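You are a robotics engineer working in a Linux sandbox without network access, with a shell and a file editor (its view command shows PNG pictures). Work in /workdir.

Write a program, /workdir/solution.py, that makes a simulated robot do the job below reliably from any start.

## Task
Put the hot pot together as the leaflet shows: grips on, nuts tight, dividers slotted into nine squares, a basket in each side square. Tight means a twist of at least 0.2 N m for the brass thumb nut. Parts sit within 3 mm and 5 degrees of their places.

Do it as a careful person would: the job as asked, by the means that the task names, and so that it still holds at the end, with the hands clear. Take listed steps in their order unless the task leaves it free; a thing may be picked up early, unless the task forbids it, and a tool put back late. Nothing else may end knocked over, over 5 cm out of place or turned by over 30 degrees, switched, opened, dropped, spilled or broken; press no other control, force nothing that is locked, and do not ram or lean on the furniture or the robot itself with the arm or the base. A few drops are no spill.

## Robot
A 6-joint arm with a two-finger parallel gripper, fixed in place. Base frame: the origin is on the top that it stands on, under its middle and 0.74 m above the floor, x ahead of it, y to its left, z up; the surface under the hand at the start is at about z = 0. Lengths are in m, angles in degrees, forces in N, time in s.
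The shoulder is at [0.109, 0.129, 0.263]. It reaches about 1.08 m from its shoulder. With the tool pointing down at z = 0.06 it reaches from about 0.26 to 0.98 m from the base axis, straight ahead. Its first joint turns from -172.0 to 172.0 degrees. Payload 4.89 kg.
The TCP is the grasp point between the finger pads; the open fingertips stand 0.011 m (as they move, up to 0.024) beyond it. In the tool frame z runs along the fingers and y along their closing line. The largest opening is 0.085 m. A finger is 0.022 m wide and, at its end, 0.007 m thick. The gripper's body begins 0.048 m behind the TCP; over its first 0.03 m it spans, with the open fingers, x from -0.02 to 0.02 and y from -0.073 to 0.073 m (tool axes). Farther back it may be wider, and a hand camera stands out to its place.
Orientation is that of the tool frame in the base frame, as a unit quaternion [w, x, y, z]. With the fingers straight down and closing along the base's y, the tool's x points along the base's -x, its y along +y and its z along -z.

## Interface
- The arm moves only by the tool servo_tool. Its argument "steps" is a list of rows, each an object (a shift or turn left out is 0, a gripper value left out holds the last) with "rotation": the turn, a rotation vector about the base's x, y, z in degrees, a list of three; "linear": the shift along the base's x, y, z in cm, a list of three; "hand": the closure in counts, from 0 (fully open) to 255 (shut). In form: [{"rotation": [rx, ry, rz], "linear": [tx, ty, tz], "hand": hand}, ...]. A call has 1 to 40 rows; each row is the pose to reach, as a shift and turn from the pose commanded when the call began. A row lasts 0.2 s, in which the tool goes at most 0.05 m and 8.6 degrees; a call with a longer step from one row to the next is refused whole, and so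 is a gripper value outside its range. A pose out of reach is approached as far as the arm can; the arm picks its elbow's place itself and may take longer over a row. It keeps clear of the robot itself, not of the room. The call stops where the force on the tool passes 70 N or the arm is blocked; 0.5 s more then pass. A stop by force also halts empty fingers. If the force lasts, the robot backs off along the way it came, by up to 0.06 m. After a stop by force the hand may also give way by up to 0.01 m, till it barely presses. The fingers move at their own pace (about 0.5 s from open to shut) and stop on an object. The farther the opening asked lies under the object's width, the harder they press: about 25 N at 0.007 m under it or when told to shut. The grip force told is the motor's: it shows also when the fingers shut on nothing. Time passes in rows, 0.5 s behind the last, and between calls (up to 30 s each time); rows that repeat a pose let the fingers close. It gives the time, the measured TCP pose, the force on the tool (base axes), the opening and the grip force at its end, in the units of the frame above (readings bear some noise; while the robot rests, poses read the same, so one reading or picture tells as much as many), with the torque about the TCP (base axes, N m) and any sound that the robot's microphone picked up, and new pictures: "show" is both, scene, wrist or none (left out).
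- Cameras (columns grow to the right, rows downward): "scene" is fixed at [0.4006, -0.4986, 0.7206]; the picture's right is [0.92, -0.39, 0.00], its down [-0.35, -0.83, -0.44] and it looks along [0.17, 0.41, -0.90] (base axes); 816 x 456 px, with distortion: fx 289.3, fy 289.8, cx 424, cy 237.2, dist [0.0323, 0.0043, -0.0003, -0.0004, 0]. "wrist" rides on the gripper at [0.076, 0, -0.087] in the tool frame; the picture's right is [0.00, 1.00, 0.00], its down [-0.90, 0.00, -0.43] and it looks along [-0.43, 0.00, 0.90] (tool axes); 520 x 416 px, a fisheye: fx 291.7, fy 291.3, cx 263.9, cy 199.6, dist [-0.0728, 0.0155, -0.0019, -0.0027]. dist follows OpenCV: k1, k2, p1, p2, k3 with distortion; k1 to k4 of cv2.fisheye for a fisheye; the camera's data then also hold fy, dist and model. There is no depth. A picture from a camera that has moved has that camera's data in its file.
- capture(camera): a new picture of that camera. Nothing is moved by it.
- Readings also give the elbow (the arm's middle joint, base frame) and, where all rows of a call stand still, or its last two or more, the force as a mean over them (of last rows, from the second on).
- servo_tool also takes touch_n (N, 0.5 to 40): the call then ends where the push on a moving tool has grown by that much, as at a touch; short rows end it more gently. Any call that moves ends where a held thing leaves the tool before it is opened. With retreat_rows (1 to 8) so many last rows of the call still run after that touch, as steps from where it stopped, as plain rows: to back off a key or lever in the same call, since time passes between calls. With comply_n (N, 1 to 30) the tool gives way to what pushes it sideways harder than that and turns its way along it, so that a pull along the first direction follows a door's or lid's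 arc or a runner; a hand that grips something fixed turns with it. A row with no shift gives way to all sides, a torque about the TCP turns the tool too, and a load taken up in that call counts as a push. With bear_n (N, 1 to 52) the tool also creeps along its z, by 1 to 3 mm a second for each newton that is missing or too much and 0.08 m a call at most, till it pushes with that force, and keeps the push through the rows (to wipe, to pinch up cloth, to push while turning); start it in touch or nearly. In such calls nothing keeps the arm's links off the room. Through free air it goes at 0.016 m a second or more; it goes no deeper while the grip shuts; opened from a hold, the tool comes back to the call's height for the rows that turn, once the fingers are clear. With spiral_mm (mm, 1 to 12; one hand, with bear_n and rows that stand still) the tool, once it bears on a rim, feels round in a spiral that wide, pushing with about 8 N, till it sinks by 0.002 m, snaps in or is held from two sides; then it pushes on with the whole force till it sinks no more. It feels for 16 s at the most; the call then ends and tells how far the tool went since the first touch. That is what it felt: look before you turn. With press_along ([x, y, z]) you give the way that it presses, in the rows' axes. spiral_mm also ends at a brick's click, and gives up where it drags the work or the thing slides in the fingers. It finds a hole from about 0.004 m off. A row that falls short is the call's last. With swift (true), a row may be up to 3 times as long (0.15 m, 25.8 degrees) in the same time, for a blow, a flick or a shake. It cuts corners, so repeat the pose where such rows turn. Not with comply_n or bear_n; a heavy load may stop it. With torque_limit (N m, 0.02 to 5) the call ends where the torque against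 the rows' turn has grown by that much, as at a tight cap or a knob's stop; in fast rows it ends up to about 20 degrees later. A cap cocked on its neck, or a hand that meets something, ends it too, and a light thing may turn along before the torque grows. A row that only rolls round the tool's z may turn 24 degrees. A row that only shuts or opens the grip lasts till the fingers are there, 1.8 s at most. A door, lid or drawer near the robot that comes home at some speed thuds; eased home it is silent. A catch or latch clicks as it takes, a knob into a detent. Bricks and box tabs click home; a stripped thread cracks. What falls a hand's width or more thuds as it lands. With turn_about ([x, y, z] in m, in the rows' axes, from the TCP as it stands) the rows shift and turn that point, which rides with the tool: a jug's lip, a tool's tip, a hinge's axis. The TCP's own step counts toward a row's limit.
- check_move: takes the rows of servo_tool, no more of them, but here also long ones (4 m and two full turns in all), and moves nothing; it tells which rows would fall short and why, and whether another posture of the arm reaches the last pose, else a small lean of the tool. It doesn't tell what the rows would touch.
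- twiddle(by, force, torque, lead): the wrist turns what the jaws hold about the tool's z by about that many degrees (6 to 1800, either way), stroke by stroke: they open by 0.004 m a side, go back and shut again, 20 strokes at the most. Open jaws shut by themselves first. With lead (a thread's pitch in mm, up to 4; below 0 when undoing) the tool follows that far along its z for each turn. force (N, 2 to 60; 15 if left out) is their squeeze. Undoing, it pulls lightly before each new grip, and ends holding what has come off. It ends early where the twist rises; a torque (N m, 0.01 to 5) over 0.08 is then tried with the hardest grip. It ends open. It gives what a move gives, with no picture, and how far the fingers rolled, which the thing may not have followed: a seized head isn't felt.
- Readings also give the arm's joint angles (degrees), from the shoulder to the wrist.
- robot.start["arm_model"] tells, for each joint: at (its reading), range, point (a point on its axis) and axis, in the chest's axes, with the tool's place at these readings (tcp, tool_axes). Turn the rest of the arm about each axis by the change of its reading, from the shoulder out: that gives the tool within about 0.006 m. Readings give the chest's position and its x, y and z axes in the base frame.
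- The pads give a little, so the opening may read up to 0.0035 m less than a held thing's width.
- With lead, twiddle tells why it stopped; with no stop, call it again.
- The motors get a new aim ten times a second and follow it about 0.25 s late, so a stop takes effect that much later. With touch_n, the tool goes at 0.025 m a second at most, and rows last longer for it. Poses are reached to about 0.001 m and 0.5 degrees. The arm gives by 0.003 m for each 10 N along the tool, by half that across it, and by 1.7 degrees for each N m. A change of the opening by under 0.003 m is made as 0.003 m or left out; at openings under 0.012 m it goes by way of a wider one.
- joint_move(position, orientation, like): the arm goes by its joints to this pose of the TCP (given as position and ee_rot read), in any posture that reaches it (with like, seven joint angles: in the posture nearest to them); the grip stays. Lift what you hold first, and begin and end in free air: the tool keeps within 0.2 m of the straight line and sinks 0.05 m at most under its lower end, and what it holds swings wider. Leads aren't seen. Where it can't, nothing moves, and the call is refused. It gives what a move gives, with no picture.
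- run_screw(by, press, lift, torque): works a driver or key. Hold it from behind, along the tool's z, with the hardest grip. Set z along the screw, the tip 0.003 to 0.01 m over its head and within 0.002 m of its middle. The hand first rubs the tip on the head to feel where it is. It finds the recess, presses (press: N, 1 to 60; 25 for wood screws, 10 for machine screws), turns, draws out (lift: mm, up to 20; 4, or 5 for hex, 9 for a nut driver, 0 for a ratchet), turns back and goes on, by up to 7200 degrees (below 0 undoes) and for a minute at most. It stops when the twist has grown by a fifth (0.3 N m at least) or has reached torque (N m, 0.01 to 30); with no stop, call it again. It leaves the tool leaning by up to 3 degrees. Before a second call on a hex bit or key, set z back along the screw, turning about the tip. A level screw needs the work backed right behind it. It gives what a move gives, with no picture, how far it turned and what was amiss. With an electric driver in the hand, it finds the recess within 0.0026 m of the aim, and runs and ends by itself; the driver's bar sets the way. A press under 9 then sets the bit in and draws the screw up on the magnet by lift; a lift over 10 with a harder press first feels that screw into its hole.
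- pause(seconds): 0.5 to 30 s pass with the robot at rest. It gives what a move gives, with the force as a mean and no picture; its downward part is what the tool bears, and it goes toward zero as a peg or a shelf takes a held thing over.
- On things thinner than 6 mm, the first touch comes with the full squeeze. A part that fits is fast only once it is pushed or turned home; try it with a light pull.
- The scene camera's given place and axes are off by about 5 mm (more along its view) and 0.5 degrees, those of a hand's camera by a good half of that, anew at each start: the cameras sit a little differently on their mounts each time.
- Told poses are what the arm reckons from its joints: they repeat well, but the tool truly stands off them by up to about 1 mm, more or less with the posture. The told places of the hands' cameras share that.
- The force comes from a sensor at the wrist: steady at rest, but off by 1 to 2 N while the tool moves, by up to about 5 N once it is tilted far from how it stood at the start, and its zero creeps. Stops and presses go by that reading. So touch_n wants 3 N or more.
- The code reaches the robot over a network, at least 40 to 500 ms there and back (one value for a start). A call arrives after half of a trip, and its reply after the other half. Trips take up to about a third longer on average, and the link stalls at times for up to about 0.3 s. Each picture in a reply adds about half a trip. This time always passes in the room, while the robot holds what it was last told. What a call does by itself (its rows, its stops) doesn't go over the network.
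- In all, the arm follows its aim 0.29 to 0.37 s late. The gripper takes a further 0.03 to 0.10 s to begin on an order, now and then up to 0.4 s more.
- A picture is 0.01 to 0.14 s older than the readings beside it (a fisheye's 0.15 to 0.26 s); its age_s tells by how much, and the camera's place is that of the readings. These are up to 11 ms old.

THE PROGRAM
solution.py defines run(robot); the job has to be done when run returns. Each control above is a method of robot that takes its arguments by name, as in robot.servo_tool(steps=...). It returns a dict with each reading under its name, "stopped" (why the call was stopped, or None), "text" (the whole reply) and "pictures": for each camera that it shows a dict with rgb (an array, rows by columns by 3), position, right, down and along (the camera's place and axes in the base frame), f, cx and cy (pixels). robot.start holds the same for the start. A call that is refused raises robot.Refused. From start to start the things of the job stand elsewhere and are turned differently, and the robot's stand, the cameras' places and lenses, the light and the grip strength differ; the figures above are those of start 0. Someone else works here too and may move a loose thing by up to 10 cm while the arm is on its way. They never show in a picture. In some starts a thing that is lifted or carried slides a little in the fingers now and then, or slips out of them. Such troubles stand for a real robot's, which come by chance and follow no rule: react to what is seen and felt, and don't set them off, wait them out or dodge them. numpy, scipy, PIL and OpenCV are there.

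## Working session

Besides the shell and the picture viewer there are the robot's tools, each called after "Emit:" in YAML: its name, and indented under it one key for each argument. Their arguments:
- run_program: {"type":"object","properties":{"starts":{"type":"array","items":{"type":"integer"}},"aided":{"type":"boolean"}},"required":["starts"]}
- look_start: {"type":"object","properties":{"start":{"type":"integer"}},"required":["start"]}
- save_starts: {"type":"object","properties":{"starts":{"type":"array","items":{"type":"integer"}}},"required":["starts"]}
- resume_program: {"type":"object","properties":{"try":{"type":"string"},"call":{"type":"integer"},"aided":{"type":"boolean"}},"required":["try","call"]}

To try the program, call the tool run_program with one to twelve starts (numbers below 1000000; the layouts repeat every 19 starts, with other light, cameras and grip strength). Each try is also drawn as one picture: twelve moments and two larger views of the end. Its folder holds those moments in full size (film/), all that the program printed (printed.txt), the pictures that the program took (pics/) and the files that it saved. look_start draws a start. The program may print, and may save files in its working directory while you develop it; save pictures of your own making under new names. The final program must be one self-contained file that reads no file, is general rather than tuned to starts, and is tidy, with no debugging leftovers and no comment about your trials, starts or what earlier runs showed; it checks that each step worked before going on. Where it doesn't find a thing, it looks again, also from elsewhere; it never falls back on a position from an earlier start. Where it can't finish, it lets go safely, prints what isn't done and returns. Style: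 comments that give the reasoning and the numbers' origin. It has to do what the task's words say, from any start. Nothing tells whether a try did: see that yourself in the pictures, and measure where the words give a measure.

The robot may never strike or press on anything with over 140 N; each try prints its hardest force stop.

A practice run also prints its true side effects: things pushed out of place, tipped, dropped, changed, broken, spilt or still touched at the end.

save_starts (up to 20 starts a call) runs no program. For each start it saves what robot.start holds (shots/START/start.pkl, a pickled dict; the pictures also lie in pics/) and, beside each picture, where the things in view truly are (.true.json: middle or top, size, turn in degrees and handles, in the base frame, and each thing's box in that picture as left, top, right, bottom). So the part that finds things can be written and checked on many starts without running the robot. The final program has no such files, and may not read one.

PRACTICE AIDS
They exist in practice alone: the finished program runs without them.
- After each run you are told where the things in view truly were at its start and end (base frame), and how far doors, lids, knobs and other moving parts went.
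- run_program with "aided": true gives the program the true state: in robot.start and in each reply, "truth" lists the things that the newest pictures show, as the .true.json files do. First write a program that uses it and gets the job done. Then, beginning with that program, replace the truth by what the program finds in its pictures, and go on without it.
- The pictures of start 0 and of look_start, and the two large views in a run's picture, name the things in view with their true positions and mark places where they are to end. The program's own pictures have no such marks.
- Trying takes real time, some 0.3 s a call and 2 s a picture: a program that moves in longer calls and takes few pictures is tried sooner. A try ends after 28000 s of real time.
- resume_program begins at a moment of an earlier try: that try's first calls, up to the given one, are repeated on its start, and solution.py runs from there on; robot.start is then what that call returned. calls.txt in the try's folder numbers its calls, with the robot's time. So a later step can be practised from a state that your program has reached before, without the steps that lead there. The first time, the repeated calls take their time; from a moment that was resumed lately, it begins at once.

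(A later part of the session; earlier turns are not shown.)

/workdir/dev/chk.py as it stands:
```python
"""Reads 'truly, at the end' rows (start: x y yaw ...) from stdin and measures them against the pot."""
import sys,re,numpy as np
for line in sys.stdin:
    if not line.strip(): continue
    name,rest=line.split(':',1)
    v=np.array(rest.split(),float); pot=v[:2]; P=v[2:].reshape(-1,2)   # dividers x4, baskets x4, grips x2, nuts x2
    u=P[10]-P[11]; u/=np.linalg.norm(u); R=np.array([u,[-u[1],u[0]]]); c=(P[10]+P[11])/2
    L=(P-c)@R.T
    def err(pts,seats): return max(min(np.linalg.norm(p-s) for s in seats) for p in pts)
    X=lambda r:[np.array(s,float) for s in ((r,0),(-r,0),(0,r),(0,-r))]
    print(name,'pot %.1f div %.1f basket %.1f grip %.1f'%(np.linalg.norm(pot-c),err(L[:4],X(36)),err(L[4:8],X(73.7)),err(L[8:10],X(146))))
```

Emit:
run_program:
  starts: [163,164,165,166,167,168,169,170,171,172,173,174]

```text
start 163: the program ran to its end; ended at 1519 s after 494 calls; force stops 0; side effects: none; picture: runs/082_start163/film.png
truly, at the start (base frame, m): hot pot middle [0.561, -0.169, 0.042], turned 59.0 degrees; divider middle [0.328, 0.05, 0.039], turned 53.0 degrees; divider middle [0.36, 0.026, 0.039], turned 53.0 degrees; divider middle [0.392, 0.002, 0.039], turned 53.0 degrees; divider middle [0.424, -0.022, 0.039], turned 53.0 degrees; dipping basket middle [0.718, -0.61, 0.055], turned -124.0 degrees; dipping basket middle [0.793, -0.442, 0.055], turned 141.0 degrees; dipping basket middle [0.81, -0.301, 0.055], turned -34.0 degrees; dipping basket middle [0.588, -0.446, 0.055], turned -49.0 degrees; wooden grip middle [0.981, -0.302, 0.007], turned -32.0 degrees; wooden grip middle [0.871, -0.363, 0.007], turned 175.0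 degrees; brass thumb nut middle [0.866, -0.465, 0.007], turned 89.0 degrees; brass thumb nut middle [0.648, -0.347, 0.007], turned 48.0 degrees; leaflet middle [0.82, -0.005, 0.133], turned -46.0 degrees; divider rack middle [0.376, 0.014, 0.014], turned -37.0 degrees
truly, at the end (base frame, m): hot pot middle [0.559, -0.169, 0.042], turned 59.0 degrees; divider middle [0.528, -0.151, 0.033], turned 59.0 degrees; divider middle [0.59, -0.187, 0.033], turned 59.0 degrees; divider middle [0.54, -0.2, 0.033], turned -31.0 degrees; divider middle [0.578, -0.138, 0.033], turned 149.0 degrees; dipping basket middle [0.622, -0.206, 0.059], turned -117.0 degrees; dipping basket middle [0.495, -0.131, 0.059], turned 150.0 degrees; dipping basket middle [0.596, -0.107, 0.059], turned -19.0 degrees; dipping basket middle [0.521, -0.233, 0.059], turned -34.0 degrees; wooden grip middle [0.484, -0.294, 0.065], turned 59.0 degrees; wooden grip middle [0.634, -0.044, 0.065], turned -121.0 degrees; brass thumb nut middle [0.483, -0.294, 0.079], turned 63.0 degrees; brass thumb nut middle [0.634, -0.044, 0.079], turned 68.0 degrees; leaflet middle [0.82, -0.005, 0.133], turned -46.0 degrees; divider rack middle [0.376, 0.014, 0.014], turned -37.0 degrees
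Setback: it slipped out of the fingers

start 164: the program ran to its end; ended at 1609 s after 492 calls; force stops 0; side effects: none; picture: runs/082_start164/film.png
truly, at the start (base frame, m): 
truly, at the end (base frame, m): hot pot middle [0.297, -0.409, 0.042], turned 16.0 degrees; divider middle [0.288, -0.374, 0.033], turned 16.0 degrees; divider middle [0.307, -0.444, 0.033], turned 16.0 degrees; divider middle [0.263, -0.419, 0.033], turned -75.0 degrees; divider middle [0.331, -0.399, 0.033], turned 105.0 degrees; dipping basket middle [0.227, -0.428, 0.059], turned 22.0 degrees; dipping basket middle [0.368, -0.389, 0.059], turned -165.0 degrees; dipping basket middle [0.316, -0.478, 0.059], turned 45.0 degrees; dipping basket middle [0.278, -0.338, 0.059], turned 34.0 degrees; wooden grip middle [0.157, -0.449, 0.065], turned -164.0 degrees; wooden grip middle [0.438, -0.37, 0.065], turned -164.0 degrees; brass thumb nut middle [0.438, -0.369, 0.079], turned -56.0 degrees; brass thumb nut middle [0.157, -0.448, 0.079], turned 34.0 degrees; leaflet middle [0.611, -0.457, 0.133], turned -92.0 degrees; divider rack middle [0.362, -0.145, 0.014], turned -87.0 degrees
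Setback: the jaws shut to 0.0 mm, which is no nut

start 165: the program ran to its end; ended at 1480 s after 452 calls; force stops 0; side effects: none; picture: runs/082_start165/film.png
truly, at the start (base frame, m): hot pot middle [0.309, -0.487, 0.042], turned -174.0 degrees; divider middle [0.261, -0.105, 0.039], turned 24.0 degrees; divider middle [0.277, -0.142, 0.039], turned 24.0 degrees; divider middle [0.294, -0.178, 0.039], turned 24.0 degrees; divider middle [0.31, -0.215, 0.039], turned 24.0 degrees; dipping basket middle [0.288, -0.782, 0.055], turned 91.0 degrees; dipping basket middle [0.149, -0.704, 0.055], turned -44.0 degrees; dipping basket middle [0.297, -0.683, 0.055], turned 116.0 degrees; dipping basket middle [0.388, -0.908, 0.055], turned -175.0 degrees; wooden grip middle [0.196, -0.841, 0.007], turned 37.0 degrees; wooden grip middle [0.492, -0.836, 0.007], turned -4.0 degrees; brass thumb nut middle [0.485, -0.715, 0.007], turned 93.0 degrees; brass thumb nut middle [0.39, -0.678, 0.007], turned 154.0 degrees
truly, at the end (base frame, m): hot pot middle [0.31, -0.484, 0.042], turned -174.0 degrees; divider middle [0.307, -0.448, 0.033], turned 6.0 degrees; divider middle [0.314, -0.52, 0.033], turned 6.0 degrees; divider middle [0.275, -0.487, 0.033], turned -84.0 degrees; divider middle [0.346, -0.48, 0.033], turned 96.0 degrees; dipping basket middle [0.236, -0.492, 0.059], turned 95.0 degrees; dipping basket middle [0.383, -0.476, 0.059], turned -23.0 degrees; dipping basket middle [0.304, -0.411, 0.059], turned 121.0 degrees; dipping basket middle [0.317, -0.556, 0.059], turned -169.0 degrees; wooden grip middle [0.456, -0.469, 0.065], turned 6.0 degrees; wooden grip middle [0.165, -0.499, 0.065], turned -174.0 degrees;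 brass thumb nut middle [0.165, -0.499, 0.079], turned 57.0 degrees; brass thumb nut middle [0.455, -0.469, 0.079], turned 162.0 degrees; leaflet middle [0.612, -0.395, 0.133], turned -87.0 degrees

start 166: the program ran to its end; ended at 1487 s after 464 calls; force stops 0; side effects: none; picture: runs/082_start166/film.png
truly, at the start (base frame, m): hot pot middle [0.606, 0.189, 0.042], turned -136.0 degrees; divider middle [0.805, 0.515, 0.039], turned -21.0 degrees; divider middle [0.791, 0.477, 0.039], turned -21.0 degrees; divider middle [0.777, 0.44, 0.039], turned -21.0 degrees; divider middle [0.762, 0.402, 0.039], turned -21.0 degrees; dipping basket middle [0.467, 0.33, 0.055], turned -132.0 degrees; dipping basket middle [0.551, -0.178, 0.055], turned 119.0 degrees; dipping basket middle [0.558, -0.074, 0.055], turned 42.0 degrees; dipping basket middle [0.311, -0.12, 0.055], turned 56.0 degrees; wooden grip middle [0.267, -0.236, 0.007], turned -122.0 degrees; wooden grip middle [0.406, 0.012, 0.007], turned -141.0 degrees; brass thumb nut middle [0.258, 0.155, 0.007], turned 161.0 degrees; brass thumb nut middle [0.488, 0.023, 0.007], turned 99.0 degrees; leaflet middle [0.812, 0.052, 0.133], turned -136.0 degrees
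truly, at the end (base frame, m): hot pot middle [0.603, 0.19, 0.042], turned -136.0 degrees; divider middle [0.578, 0.216, 0.033], turned -136.0 degrees; divider middle [0.629, 0.165, 0.033], turned -136.0 degrees; divider middle [0.578, 0.165, 0.033], turned -46.0 degrees; divider middle [0.629, 0.215, 0.033], turned -45.0 degrees; dipping basket middle [0.551, 0.138, 0.059], turned -163.0 degrees; dipping basket middle [0.654, 0.137, 0.059], turned 132.0 degrees; dipping basket middle [0.551, 0.242, 0.059], turned 70.0 degrees; dipping basket middle [0.657, 0.241, 0.059], turned 70.0 degrees; wooden grip middle [0.499, 0.089, 0.065], turned 44.0 degrees; wooden grip middle [0.708, 0.292, 0.065], turned -136.0 degrees; brass thumb nut middle [0.708, 0.292, 0.079], turned 158.0 degrees; brass thumb nut middle [0.499, 0.088, 0.079], turned 95.0 degrees; leaflet middle [0.812, 0.052, 0.133], turned -136.0 degrees; divider rack middle [0.784, 0.459, 0.014], turned -111.0 degrees

start 167: the program ran to its end; ended at 1410 s after 490 calls; force stops 0; side effects: none; picture: runs/082_start167/film.png
truly, at the start (base frame, m): 
truly, at the end (base frame, m): hot pot middle [0.329, -0.442, 0.042], turned -90.0 degrees; divider middle [0.293, -0.442, 0.033], turned -90.0 degrees; divider middle [0.365, -0.443, 0.033], turned -90.0 degrees; divider middle [0.329, -0.478, 0.033], turned 0.0 degrees; divider middle [0.329, -0.406, 0.033], turned 0.0 degrees; dipping basket middle [0.329, -0.368, 0.059], turned 36.0 degrees; dipping basket middle [0.402, -0.441, 0.059], turned 34.0 degrees; dipping basket middle [0.255, -0.442, 0.059], turned -87.0 degrees; dipping basket middle [0.328, -0.515, 0.059], turned 127.0 degrees; wooden grip middle [0.33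, -0.296, 0.065], turned 90.0 degrees; wooden grip middle [0.328, -0.588, 0.065], turned 90.0 degrees; brass thumb nut middle [0.329, -0.588, 0.079], turned 124.0 degrees; brass thumb nut middle [0.329, -0.296, 0.079], turned -99.0 degrees; leaflet middle [0.599, -0.448, 0.133], turned -92.0 degrees; divider rack middle [0.33, -0.126, 0.014], turned -88.0 degrees
Setback: the jaws shut to 0.0 mm, which is no nut

start 168: the program ran to its end; ended at 1536 s after 468 calls; force stops 0; side effects: none; picture: runs/082_start168/film.png
truly, at the start (base frame, m): hot pot middle [0.204, 0.557, 0.042], turned -170.0 degrees; divider middle [0.295, 0.946, 0.039], turned -3.0 degrees; divider middle [0.293, 0.906, 0.039], turned -3.0 degrees; divider middle [0.291, 0.866, 0.039], turned -3.0 degrees; divider middle [0.29, 0.826, 0.039], turned -3.0 degrees; dipping basket middle [0.308, 0.072, 0.055], turned -171.0 degrees; dipping basket middle [0.126, 0.346, 0.055], turned 104.0 degrees; dipping basket middle [0.442, 0.437, 0.055], turned -107.0 degrees; dipping basket middle [0.233, 0.259, 0.055], turned -6.0 degrees; wooden grip middle [0.468, 0.115, 0.007], turned -124.0 degrees; wooden grip middle [0.326, 0.322, 0.007], turned 41.0 degrees; brass thumb nut middle [0.398, 0.345, 0.007], turned -118.0 degrees; brass thumb nut middle [0.291, 0.18, 0.007], turned -177.0 degrees; leaflet middle [0.614, 0.539, 0.133], turned -91.0 degrees
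truly, at the end (base frame, m): hot pot middle [0.204, 0.555, 0.042], turned -170.0 degrees; divider middle [0.211, 0.521, 0.033], turned 10.0 degrees; divider middle [0.198, 0.591, 0.033], turned 10.0 degrees; divider middle [0.169, 0.55, 0.033], turned -80.0 degrees; divider middle [0.24, 0.562, 0.033], turned -80.0 degrees; dipping basket middle [0.217, 0.483, 0.059], turned -145.0 degrees; dipping basket middle [0.191, 0.628, 0.059], turned 99.0 degrees; dipping basket middle [0.276, 0.567, 0.059], turned -82.0 degrees; dipping basket middle [0.133, 0.542, 0.059], turned 16.0 degrees; wooden grip middle [0.348, 0.581, 0.065], turned -170.0 degrees; wooden grip middle [0.061, 0.529, 0.065], turned 10.0 degrees; brass thumb nut middle [0.06, 0.53, 0.079], turned -86.0 degrees; brass thumb nut middle [0.348, 0.581, 0.079], turned -154.0 degrees; leaflet middle [0.614, 0.539, 0.133], turned -91.0 degrees

start 169: the program ran to its end; ended at 1243 s after 437 calls; force stops 0; side effects: none; picture: runs/082_start169/film.png
truly, at the start (base frame, m): hot pot middle [0.305, -0.45, 0.042], turned -90.0 degrees; divider middle [0.41, -0.084, 0.039], turned -13.0 degrees; divider middle [0.401, -0.124, 0.039], turned -13.0 degrees; divider middle [0.393, -0.163, 0.039], turned -13.0 degrees; divider middle [0.384, -0.202, 0.039], turned -13.0 degrees; dipping basket middle [0.46, -0.578, 0.055], turned 1.0 degrees; dipping basket middle [0.459, -0.842, 0.055], turned -35.0 degrees; dipping basket middle [0.135, -0.514, 0.055], turned -48.0 degrees; dipping basket middle [0.211, -0.785, 0.055], turned -65.0 degrees; wooden grip middle [0.324, -0.758, 0.007], turned 76.0 degrees; wooden grip middle [0.366, -0.949, 0.007], turned -68.0 degrees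; brass thumb nut middle [0.305, -0.849, 0.007], turned 55.0 degrees; brass thumb nut middle [0.106, -0.799, 0.007], turned 121.0 degrees
truly, at the end (base frame, m): hot pot middle [0.305, -0.447, 0.042], turned -90.0 degrees; divider middle [0.341, -0.447, 0.033], turned -90.0 degrees; divider middle [0.269, -0.447, 0.033], turned -90.0 degrees; divider middle [0.305, -0.482, 0.033], turned 0.0 degrees; divider middle [0.305, -0.411, 0.033], turned 0.0 degrees; dipping basket middle [0.233, -0.447, 0.059], turned -14.0 degrees; dipping basket middle [0.378, -0.446, 0.059], turned -20.0 degrees; dipping basket middle [0.305, -0.52, 0.059], turned -33.0 degrees; dipping basket middle [0.305, -0.374, 0.059], turned -51.0 degrees; wooden grip middle [0.306, -0.301, 0.065], turned 90.0 degrees; wooden grip middle [0.305, -0.594, 0.065], turned 90.0 degrees; brass thumb nut middle [0.306, -0.301, 0.079], turned 66.0 degrees; brass thumb nut middle [0.305, -0.593, 0.079], turned 131.0 degrees; leaflet middle [0.612, -0.466, 0.133], turned -92.0 degrees; divider rack middle [0.397, -0.143, 0.014], turned -102.0 degrees

start 170: the program ran to its end; ended at 1876 s after 642 calls; force stops 0; side effects: none; picture: runs/082_start170/film.png
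truly, at the start (base frame, m): 
truly, at the end (base frame, m): hot pot middle [0.343, -0.47, 0.042], turned -91.0 degrees; divider middle [0.307, -0.47, 0.033], turned -91.0 degrees; divider middle [0.378, -0.47, 0.033], turned -91.0 degrees; divider middle [0.343, -0.505, 0.033], turned 0.0 degrees; divider middle [0.343, -0.434, 0.033], turned -1.0 degrees; dipping basket middle [0.27, -0.469, 0.059], turned -19.0 degrees; dipping basket middle [0.417, -0.47, 0.059], turned 161.0 degrees; dipping basket middle [0.342, -0.543, 0.059], turned 47.0 degrees; dipping basket middle [0.343, -0.397, 0.059], turned -2.0 degrees; wooden grip middle [0.345, -0.323, 0.065], turned -91.0 degrees; wooden grip middle [0.341, -0.616, 0.065], turned -91.0 degrees; brass thumb nut middle [0.341, -0.616, 0.079], turned -23.0 degrees; brass thumb nut middle [0.344, -0.324, 0.079], turned 77.0 degrees; leaflet middle [0.588, -0.496, 0.133], turned -94.0 degrees; divider rack middle [0.306, -0.169, 0.014], turned -111.0 degrees
Setback: it slipped out of the fingers
Setback: it slipped out of the fingers
Setback: it slipped out of the fingers

start 171: the program ran to its end; ended at 1298 s after 443 calls; force stops 0; side effects: none; picture: runs/082_start171/film.png
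truly, at the start (base frame, m): hot pot middle [0.58, -0.306, 0.042], turned -180.0 degrees; divider middle [0.918, -0.213, 0.039], turned -102.0 degrees; divider middle [0.879, -0.204, 0.039], turned -102.0 degrees; divider middle [0.839, -0.196, 0.039], turned -102.0 degrees; divider middle [0.8, -0.187, 0.039], turned -102.0 degrees; dipping basket middle [0.574, -0.111, 0.055], turned 140.0 degrees; dipping basket middle [0.094, -0.444, 0.055], turned -120.0 degrees; dipping basket middle [0.324, -0.289, 0.055], turned -45.0 degrees; dipping basket middle [0.225, -0.304, 0.055], turned 6.0 degrees; wooden grip middle [0.235, -0.521, 0.007], turned 116.0 degrees; wooden grip middle [0.415, -0.047, 0.007], turned 61.0 degrees; brass thumb nut middle [0.366, -0.424, 0.007], turned -165.0 degrees; brass thumb nut middle [0.283, -0.404, 0.007], turned -81.0 degrees; leaflet middle [0.567, -0.599, 0.133], turned -175.0 degrees
truly, at the end (base frame, m): hot pot middle [0.579, -0.303, 0.042], turned 180.0 degrees; divider middle [0.578, -0.339, 0.033], turned 180.0 degrees; divider middle [0.579, -0.267, 0.033], turned 180.0 degrees; divider middle [0.615, -0.302, 0.033], turned -90.0 degrees; divider middle [0.543, -0.303, 0.033], turned -91.0 degrees; dipping basket middle [0.652, -0.303, 0.059], turned 124.0 degrees; dipping basket middle [0.504, -0.302, 0.059], turned -89.0 degrees; dipping basket middle [0.579, -0.376, 0.059], turned -30.0 degrees; dipping basket middle [0.578, -0.229, 0.059], turned 35.0 degrees; wooden grip middle [0.433, -0.302, 0.065], turned 180.0 degrees; wooden grip middle [0.724, -0.303, 0.065], turned 0.0 degrees; brass thumb nut middle [0.433, -0.302, 0.079], turned -159.0 degrees; brass thumb nut middle [0.725, -0.303, 0.079], turned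 -68.0 degrees; leaflet middle [0.567, -0.599, 0.133], turned -175.0 degrees; divider rack middle [0.858, -0.2, 0.014], turned 168.0 degrees

start 172: the program ran to its end; ended at 1541 s after 480 calls; force stops 0; side effects: none; picture: runs/082_start172/film.png
truly, at the start (base frame, m): 
truly, at the end (base frame, m): hot pot middle [0.338, -0.551, 0.042], turned -103.0 degrees; divider middle [0.373, -0.56, 0.033], turned -103.0 degrees; divider middle [0.303, -0.544, 0.033], turned -103.0 degrees; divider middle [0.33, -0.587, 0.033], turned -13.0 degrees; divider middle [0.346, -0.517, 0.033], turned -13.0 degrees; dipping basket middle [0.322, -0.622, 0.059], turned 46.0 degrees; dipping basket middle [0.266, -0.535, 0.059], turned 14.0 degrees; dipping basket middle [0.355, -0.479, 0.059], turned -21.0 degrees; dipping basket middle [0.409, -0.568, 0.059], turned -162.0 degrees; wooden grip middle [0.306, -0.694, 0.065], turned 77.0 degrees; wooden grip middle [0.371, -0.41, 0.065], turned 77.0 degrees; brass thumb nut middle [0.37, -0.409, 0.079], turned -26.0 degrees; brass thumb nut middle [0.305, -0.694, 0.079], turned -117.0 degrees; leaflet middle [0.622, -0.431, 0.133], turned -90.0 degrees; divider rack middle [0.27, -0.243, 0.014], turned -88.0 degrees
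Setback: the jaws shut to 0.0 mm, which is no nut

start 173: the program ran to its end; ended at 1445 s after 458 calls; force stops 0; side effects: none; picture: runs/082_start173/film.png
truly, at the start (base frame, m): hot pot middle [0.506, -0.242, 0.042], turned 139.0 degrees; divider middle [0.414, 0.172, 0.039], turned 9.0 degrees; divider middle [0.42, 0.133, 0.039], turned 9.0 degrees; divider middle [0.426, 0.093, 0.039], turned 9.0 degrees; divider middle [0.433, 0.054, 0.039], turned 9.0 degrees; dipping basket middle [0.929, -0.562, 0.055], turned 63.0 degrees; dipping basket middle [0.742, -0.217, 0.055], turned 68.0 degrees; dipping basket middle [1.034, -0.293, 0.055], turned 139.0 degrees; dipping basket middle [0.709, -0.469, 0.055], turned -64.0 degrees; wooden grip middle [0.924, -0.305, 0.007], turned -98.0 degrees; wooden grip middle [0.71, -0.337, 0.007], turned 121.0 degrees; brass thumb nut middle [0.799, -0.408, 0.007], turned -180.0 degrees; brass thumb nut middle [0.819, -0.478, 0.007], turned 134.0 degrees
truly, at the end (base frame, m): hot pot middle [0.505, -0.241, 0.042], turned 138.0 degrees; divider middle [0.53, -0.214, 0.033], turned -42.0 degrees; divider middle [0.482, -0.268, 0.033], turned -41.0 degrees; divider middle [0.479, -0.218, 0.033], turned 48.0 degrees; divider middle [0.533, -0.265, 0.033], turned 49.0 degrees; dipping basket middle [0.554, -0.187, 0.059], turned 95.0 degrees; dipping basket middle [0.451, -0.192, 0.059], turned 57.0 degrees; dipping basket middle [0.56, -0.29, 0.059], turned 142.0 degrees; dipping basket middle [0.458, -0.294, 0.059], turned -60.0 degrees; wooden grip middle [0.615, -0.338, 0.065], turned -42.0 degrees; wooden grip middle [0.396, -0.143, 0.065], turned 138.0 degrees; brass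 thumb nut middle [0.614, -0.338, 0.079], turned 175.0 degrees; brass thumb nut middle [0.397, -0.143, 0.079], turned 128.0 degrees; leaflet middle [0.871, -0.036, 0.133], turned -45.0 degrees; divider rack middle [0.423, 0.113, 0.014], turned -81.0 degrees

start 174: the program ran to its end; ended at 1478 s after 437 calls; force stops 0; side effects: none; picture: runs/082_start174/film.png
truly, at the start (base frame, m): hot pot middle [0.303, -0.489, 0.042], turned -93.0 degrees; divider middle [0.279, -0.131, 0.039], turned -3.0 degrees; divider middle [0.277, -0.171, 0.039], turned -3.0 degrees; divider middle [0.275, -0.211, 0.039], turned -3.0 degrees; divider middle [0.273, -0.251, 0.039], turned -3.0 degrees; dipping basket middle [0.47, -0.878, 0.055], turned -160.0 degrees; dipping basket middle [0.059, -0.72, 0.055], turned 114.0 degrees; dipping basket middle [0.402, -0.712, 0.055], turned 48.0 degrees; dipping basket middle [0.224, -0.769, 0.055], turned 94.0 degrees; wooden grip middle [0.12, -0.596, 0.007], turned 59.0 degrees; wooden grip middle [0.338, -0.981, 0.007], turned -143.0 degrees; brass thumb nut middle [0.178, -0.879, 0.007], turned 33.0 degrees; brass thumb nut middle [0.358, -0.872, 0.007], turned 176.0 degrees; divider rack middle [0.276, -0.191, 0.014], turned -93.0 degrees; leaflet middle [0.583, -0.55, 0.133], turned -83.0 degrees
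truly, at the end (base frame, m): hot pot middle [0.302, -0.488, 0.042], turned -93.0 degrees; divider middle [0.266, -0.486, 0.033], turned -93.0 degrees; divider middle [0.338, -0.49, 0.033], turned -93.0 degrees; divider middle [0.3, -0.524, 0.033], turned -3.0 degrees; divider middle [0.305, -0.452, 0.033], turned -3.0 degrees; dipping basket middle [0.376, -0.491, 0.059], turned -148.0 degrees; dipping basket middle [0.305, -0.415, 0.059], turned 141.0 degrees; dipping basket middle [0.298, -0.561, 0.059], turned 45.0 degrees; dipping basket middle [0.229, -0.483, 0.059], turned 106.0 degrees; wooden grip middle [0.31, -0.342, 0.065], turned 87.0 degrees; wooden grip middle [0.294, -0.633, 0.065], turned -93.0 degrees; brass thumb nut middle [0.309, -0.342, 0.079], turned 49.0 degrees; brass thumb nut middle [0.294, -0.634, 0.079], turned 164.0 degrees; leaflet middle [0.583, -0.55, 0.133], turned -83.0 degrees; divider rack middle [0.276, -0.191, 0.014], turned -93.0 degrees
```

```bash
cd /workdir/dev && python3 chk.py <<'EOF'
163: 559 -169  528 -151 590 -187 540 -200 578 -138  622 -206 495 -131 596 -107 521 -233  484 -294 634 -44  483 -294 634 -44
164: 297 -409  288 -374 307 -444 263 -419 331 -399  227 -428 368 -389 316 -478 278 -338  157 -449 438 -370  438 -369 157 -448
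165: 310 -484  307 -448 314 -520 275 -487 346 -480  236 -492 383 -476 304 -411 317 -556  456 -469 165 -499  165 -499 455 -469
166: 603 190  578 216 629 165 578 165 629 215  551 138 654 137 551 242 657 241  499 89 708 292  708 292 499 88
167: 329 -442  293 -442 365 -443 329 -478 329 -406  329 -368 402 -441 255 -442 328 -515  330 -296 328 -588  329 -588 329 -296
168: 204 555  211 521 198 591 169 550 240 562  217 483 191 628 276 567 133 542  348 581 61 529  60 530 348 581
169: 305 -447  341 -447 269 -447 305 -482 305 -411  233 -447 378 -446 305 -520 305 -374  306 -301 305 -594  306 -301 305 -593
170: 343 -470  307 -470 378 -470 343 -505 343 -434  270 -469 417 -470 342 -543 343 -397  345 -323 341 -616  341 -616 344 -324
171: 579 -303  578 -339 579 -267 615 -302 543 -303  652 -303 504 -302 579 -376 578 -229  433 -302 724 -303  433 -302 725 -303
172: 338 -551  373 -560 303 -544 330 -587 346 -517  322 -622 266 -535 355 -479 409 -568  306 -694 371 -410  370 -409 305 -694
173: 505 -241  530 -214 482 -268 479 -218 533 -265  554 -187 451 -192 560 -290 458 -294  615 -338 396 -143  614 -338 397 -143
174: 302 -488  266 -486 338 -490 300 -524 305 -452  376 -491 305 -415 298 -561 229 -483  310 -342 294 -633  309 -342 294 -634
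EOF
cd /workdir; md5sum solution.py dev/final_v6.py runs/082_start174/solution.py; cat runs/08[12]_*/printed.txt | sort | uniq -c; grep -l . runs/08[12]_*/printed.txt | wc -l; for k in slipped 'shut to' 'does not sit' Stopped; do echo "$k: $(grep -l "$k" runs/08[12]_*/printed.txt | wc -l)"; done
```

```text
163 pot 0.5 div 0.9 basket 1.2 grip 1.0
164 pot 0.7 div 1.2 basket 2.0 grip 1.0
165 pot 0.0 div 1.1 basket 1.6 grip 0.8
166 pot 0.5 div 0.8 basket 1.3 grip 1.0
167 pot 0.0 div 1.0 basket 1.2 grip 1.0
168 pot 0.5 div 1.2 basket 1.7 grip 1.3
169 pot 0.5 div 1.1 basket 1.7 grip 1.0
170 pot 0.5 div 1.3 basket 1.2 grip 1.4
171 pot 0.5 div 1.0 basket 1.3 grip 1.0
172 pot 0.7 div 0.8 basket 1.6 grip 1.3
173 pot 0.7 div 1.6 basket 2.2 grip 0.9
174 pot 0.5 div 1.7 basket 1.6 grip 1.0
ad41fdd0b0c620873711d493a5e0ab07  solution.py
ad41fdd0b0c620873711d493a5e0ab07  dev/final_v6.py
ad41fdd0b0c620873711d493a5e0ab07  runs/082_start174/solution.py
      7 Setback: it slipped out of the fingers
      2 Setback: the basket does not sit in its place
      1 Setback: the jaws shut to 0.0 mm, which is no grip
      5 Setback: the jaws shut to 0.0 mm, which is no nut
12
slipped: 4
shut to: 6
does not sit: 2
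Stopped: 0
```

View /workdir/runs/082_start170/film.png

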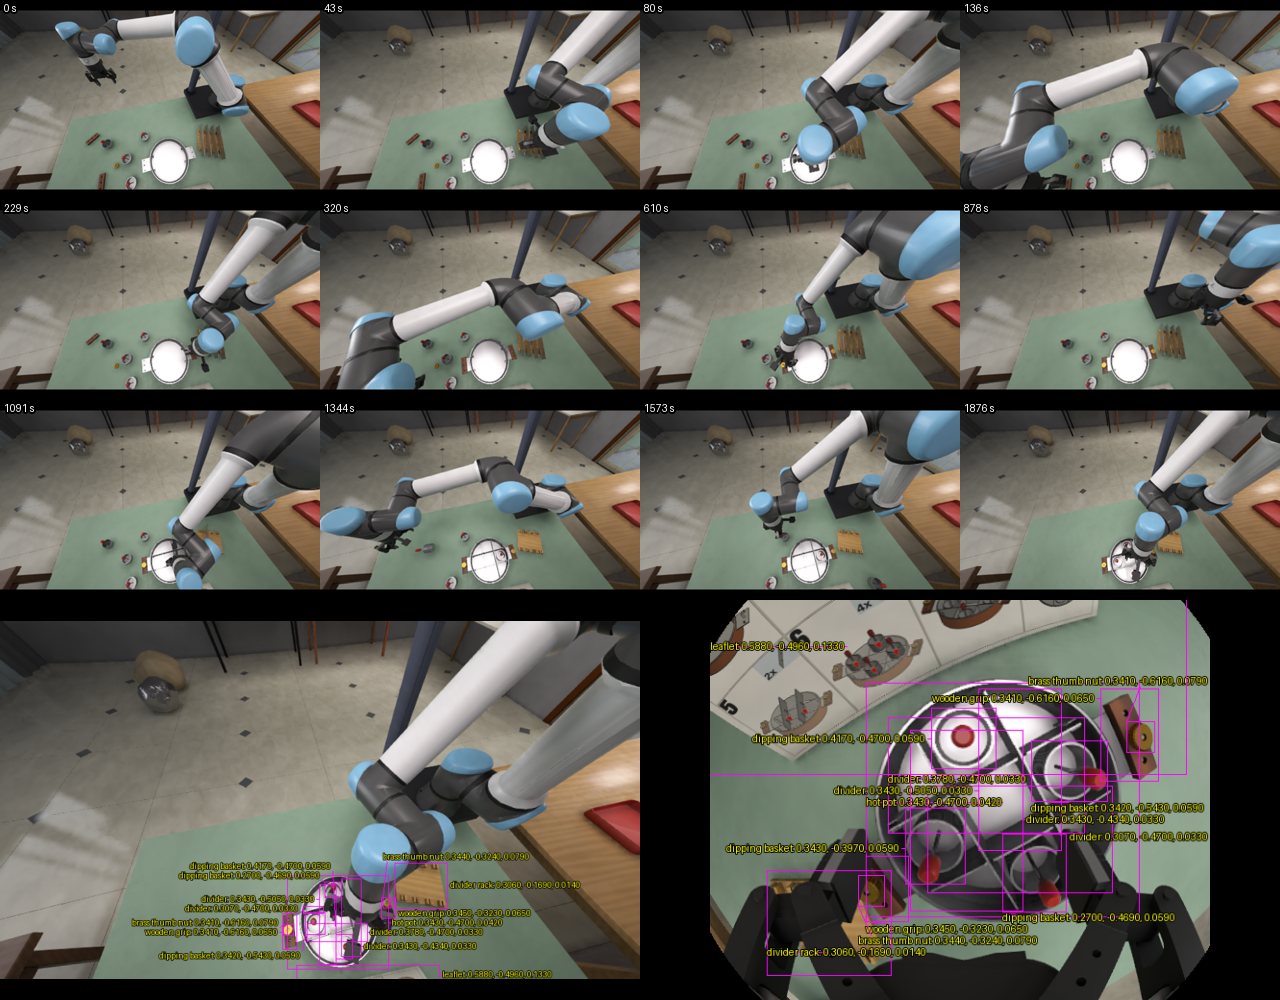

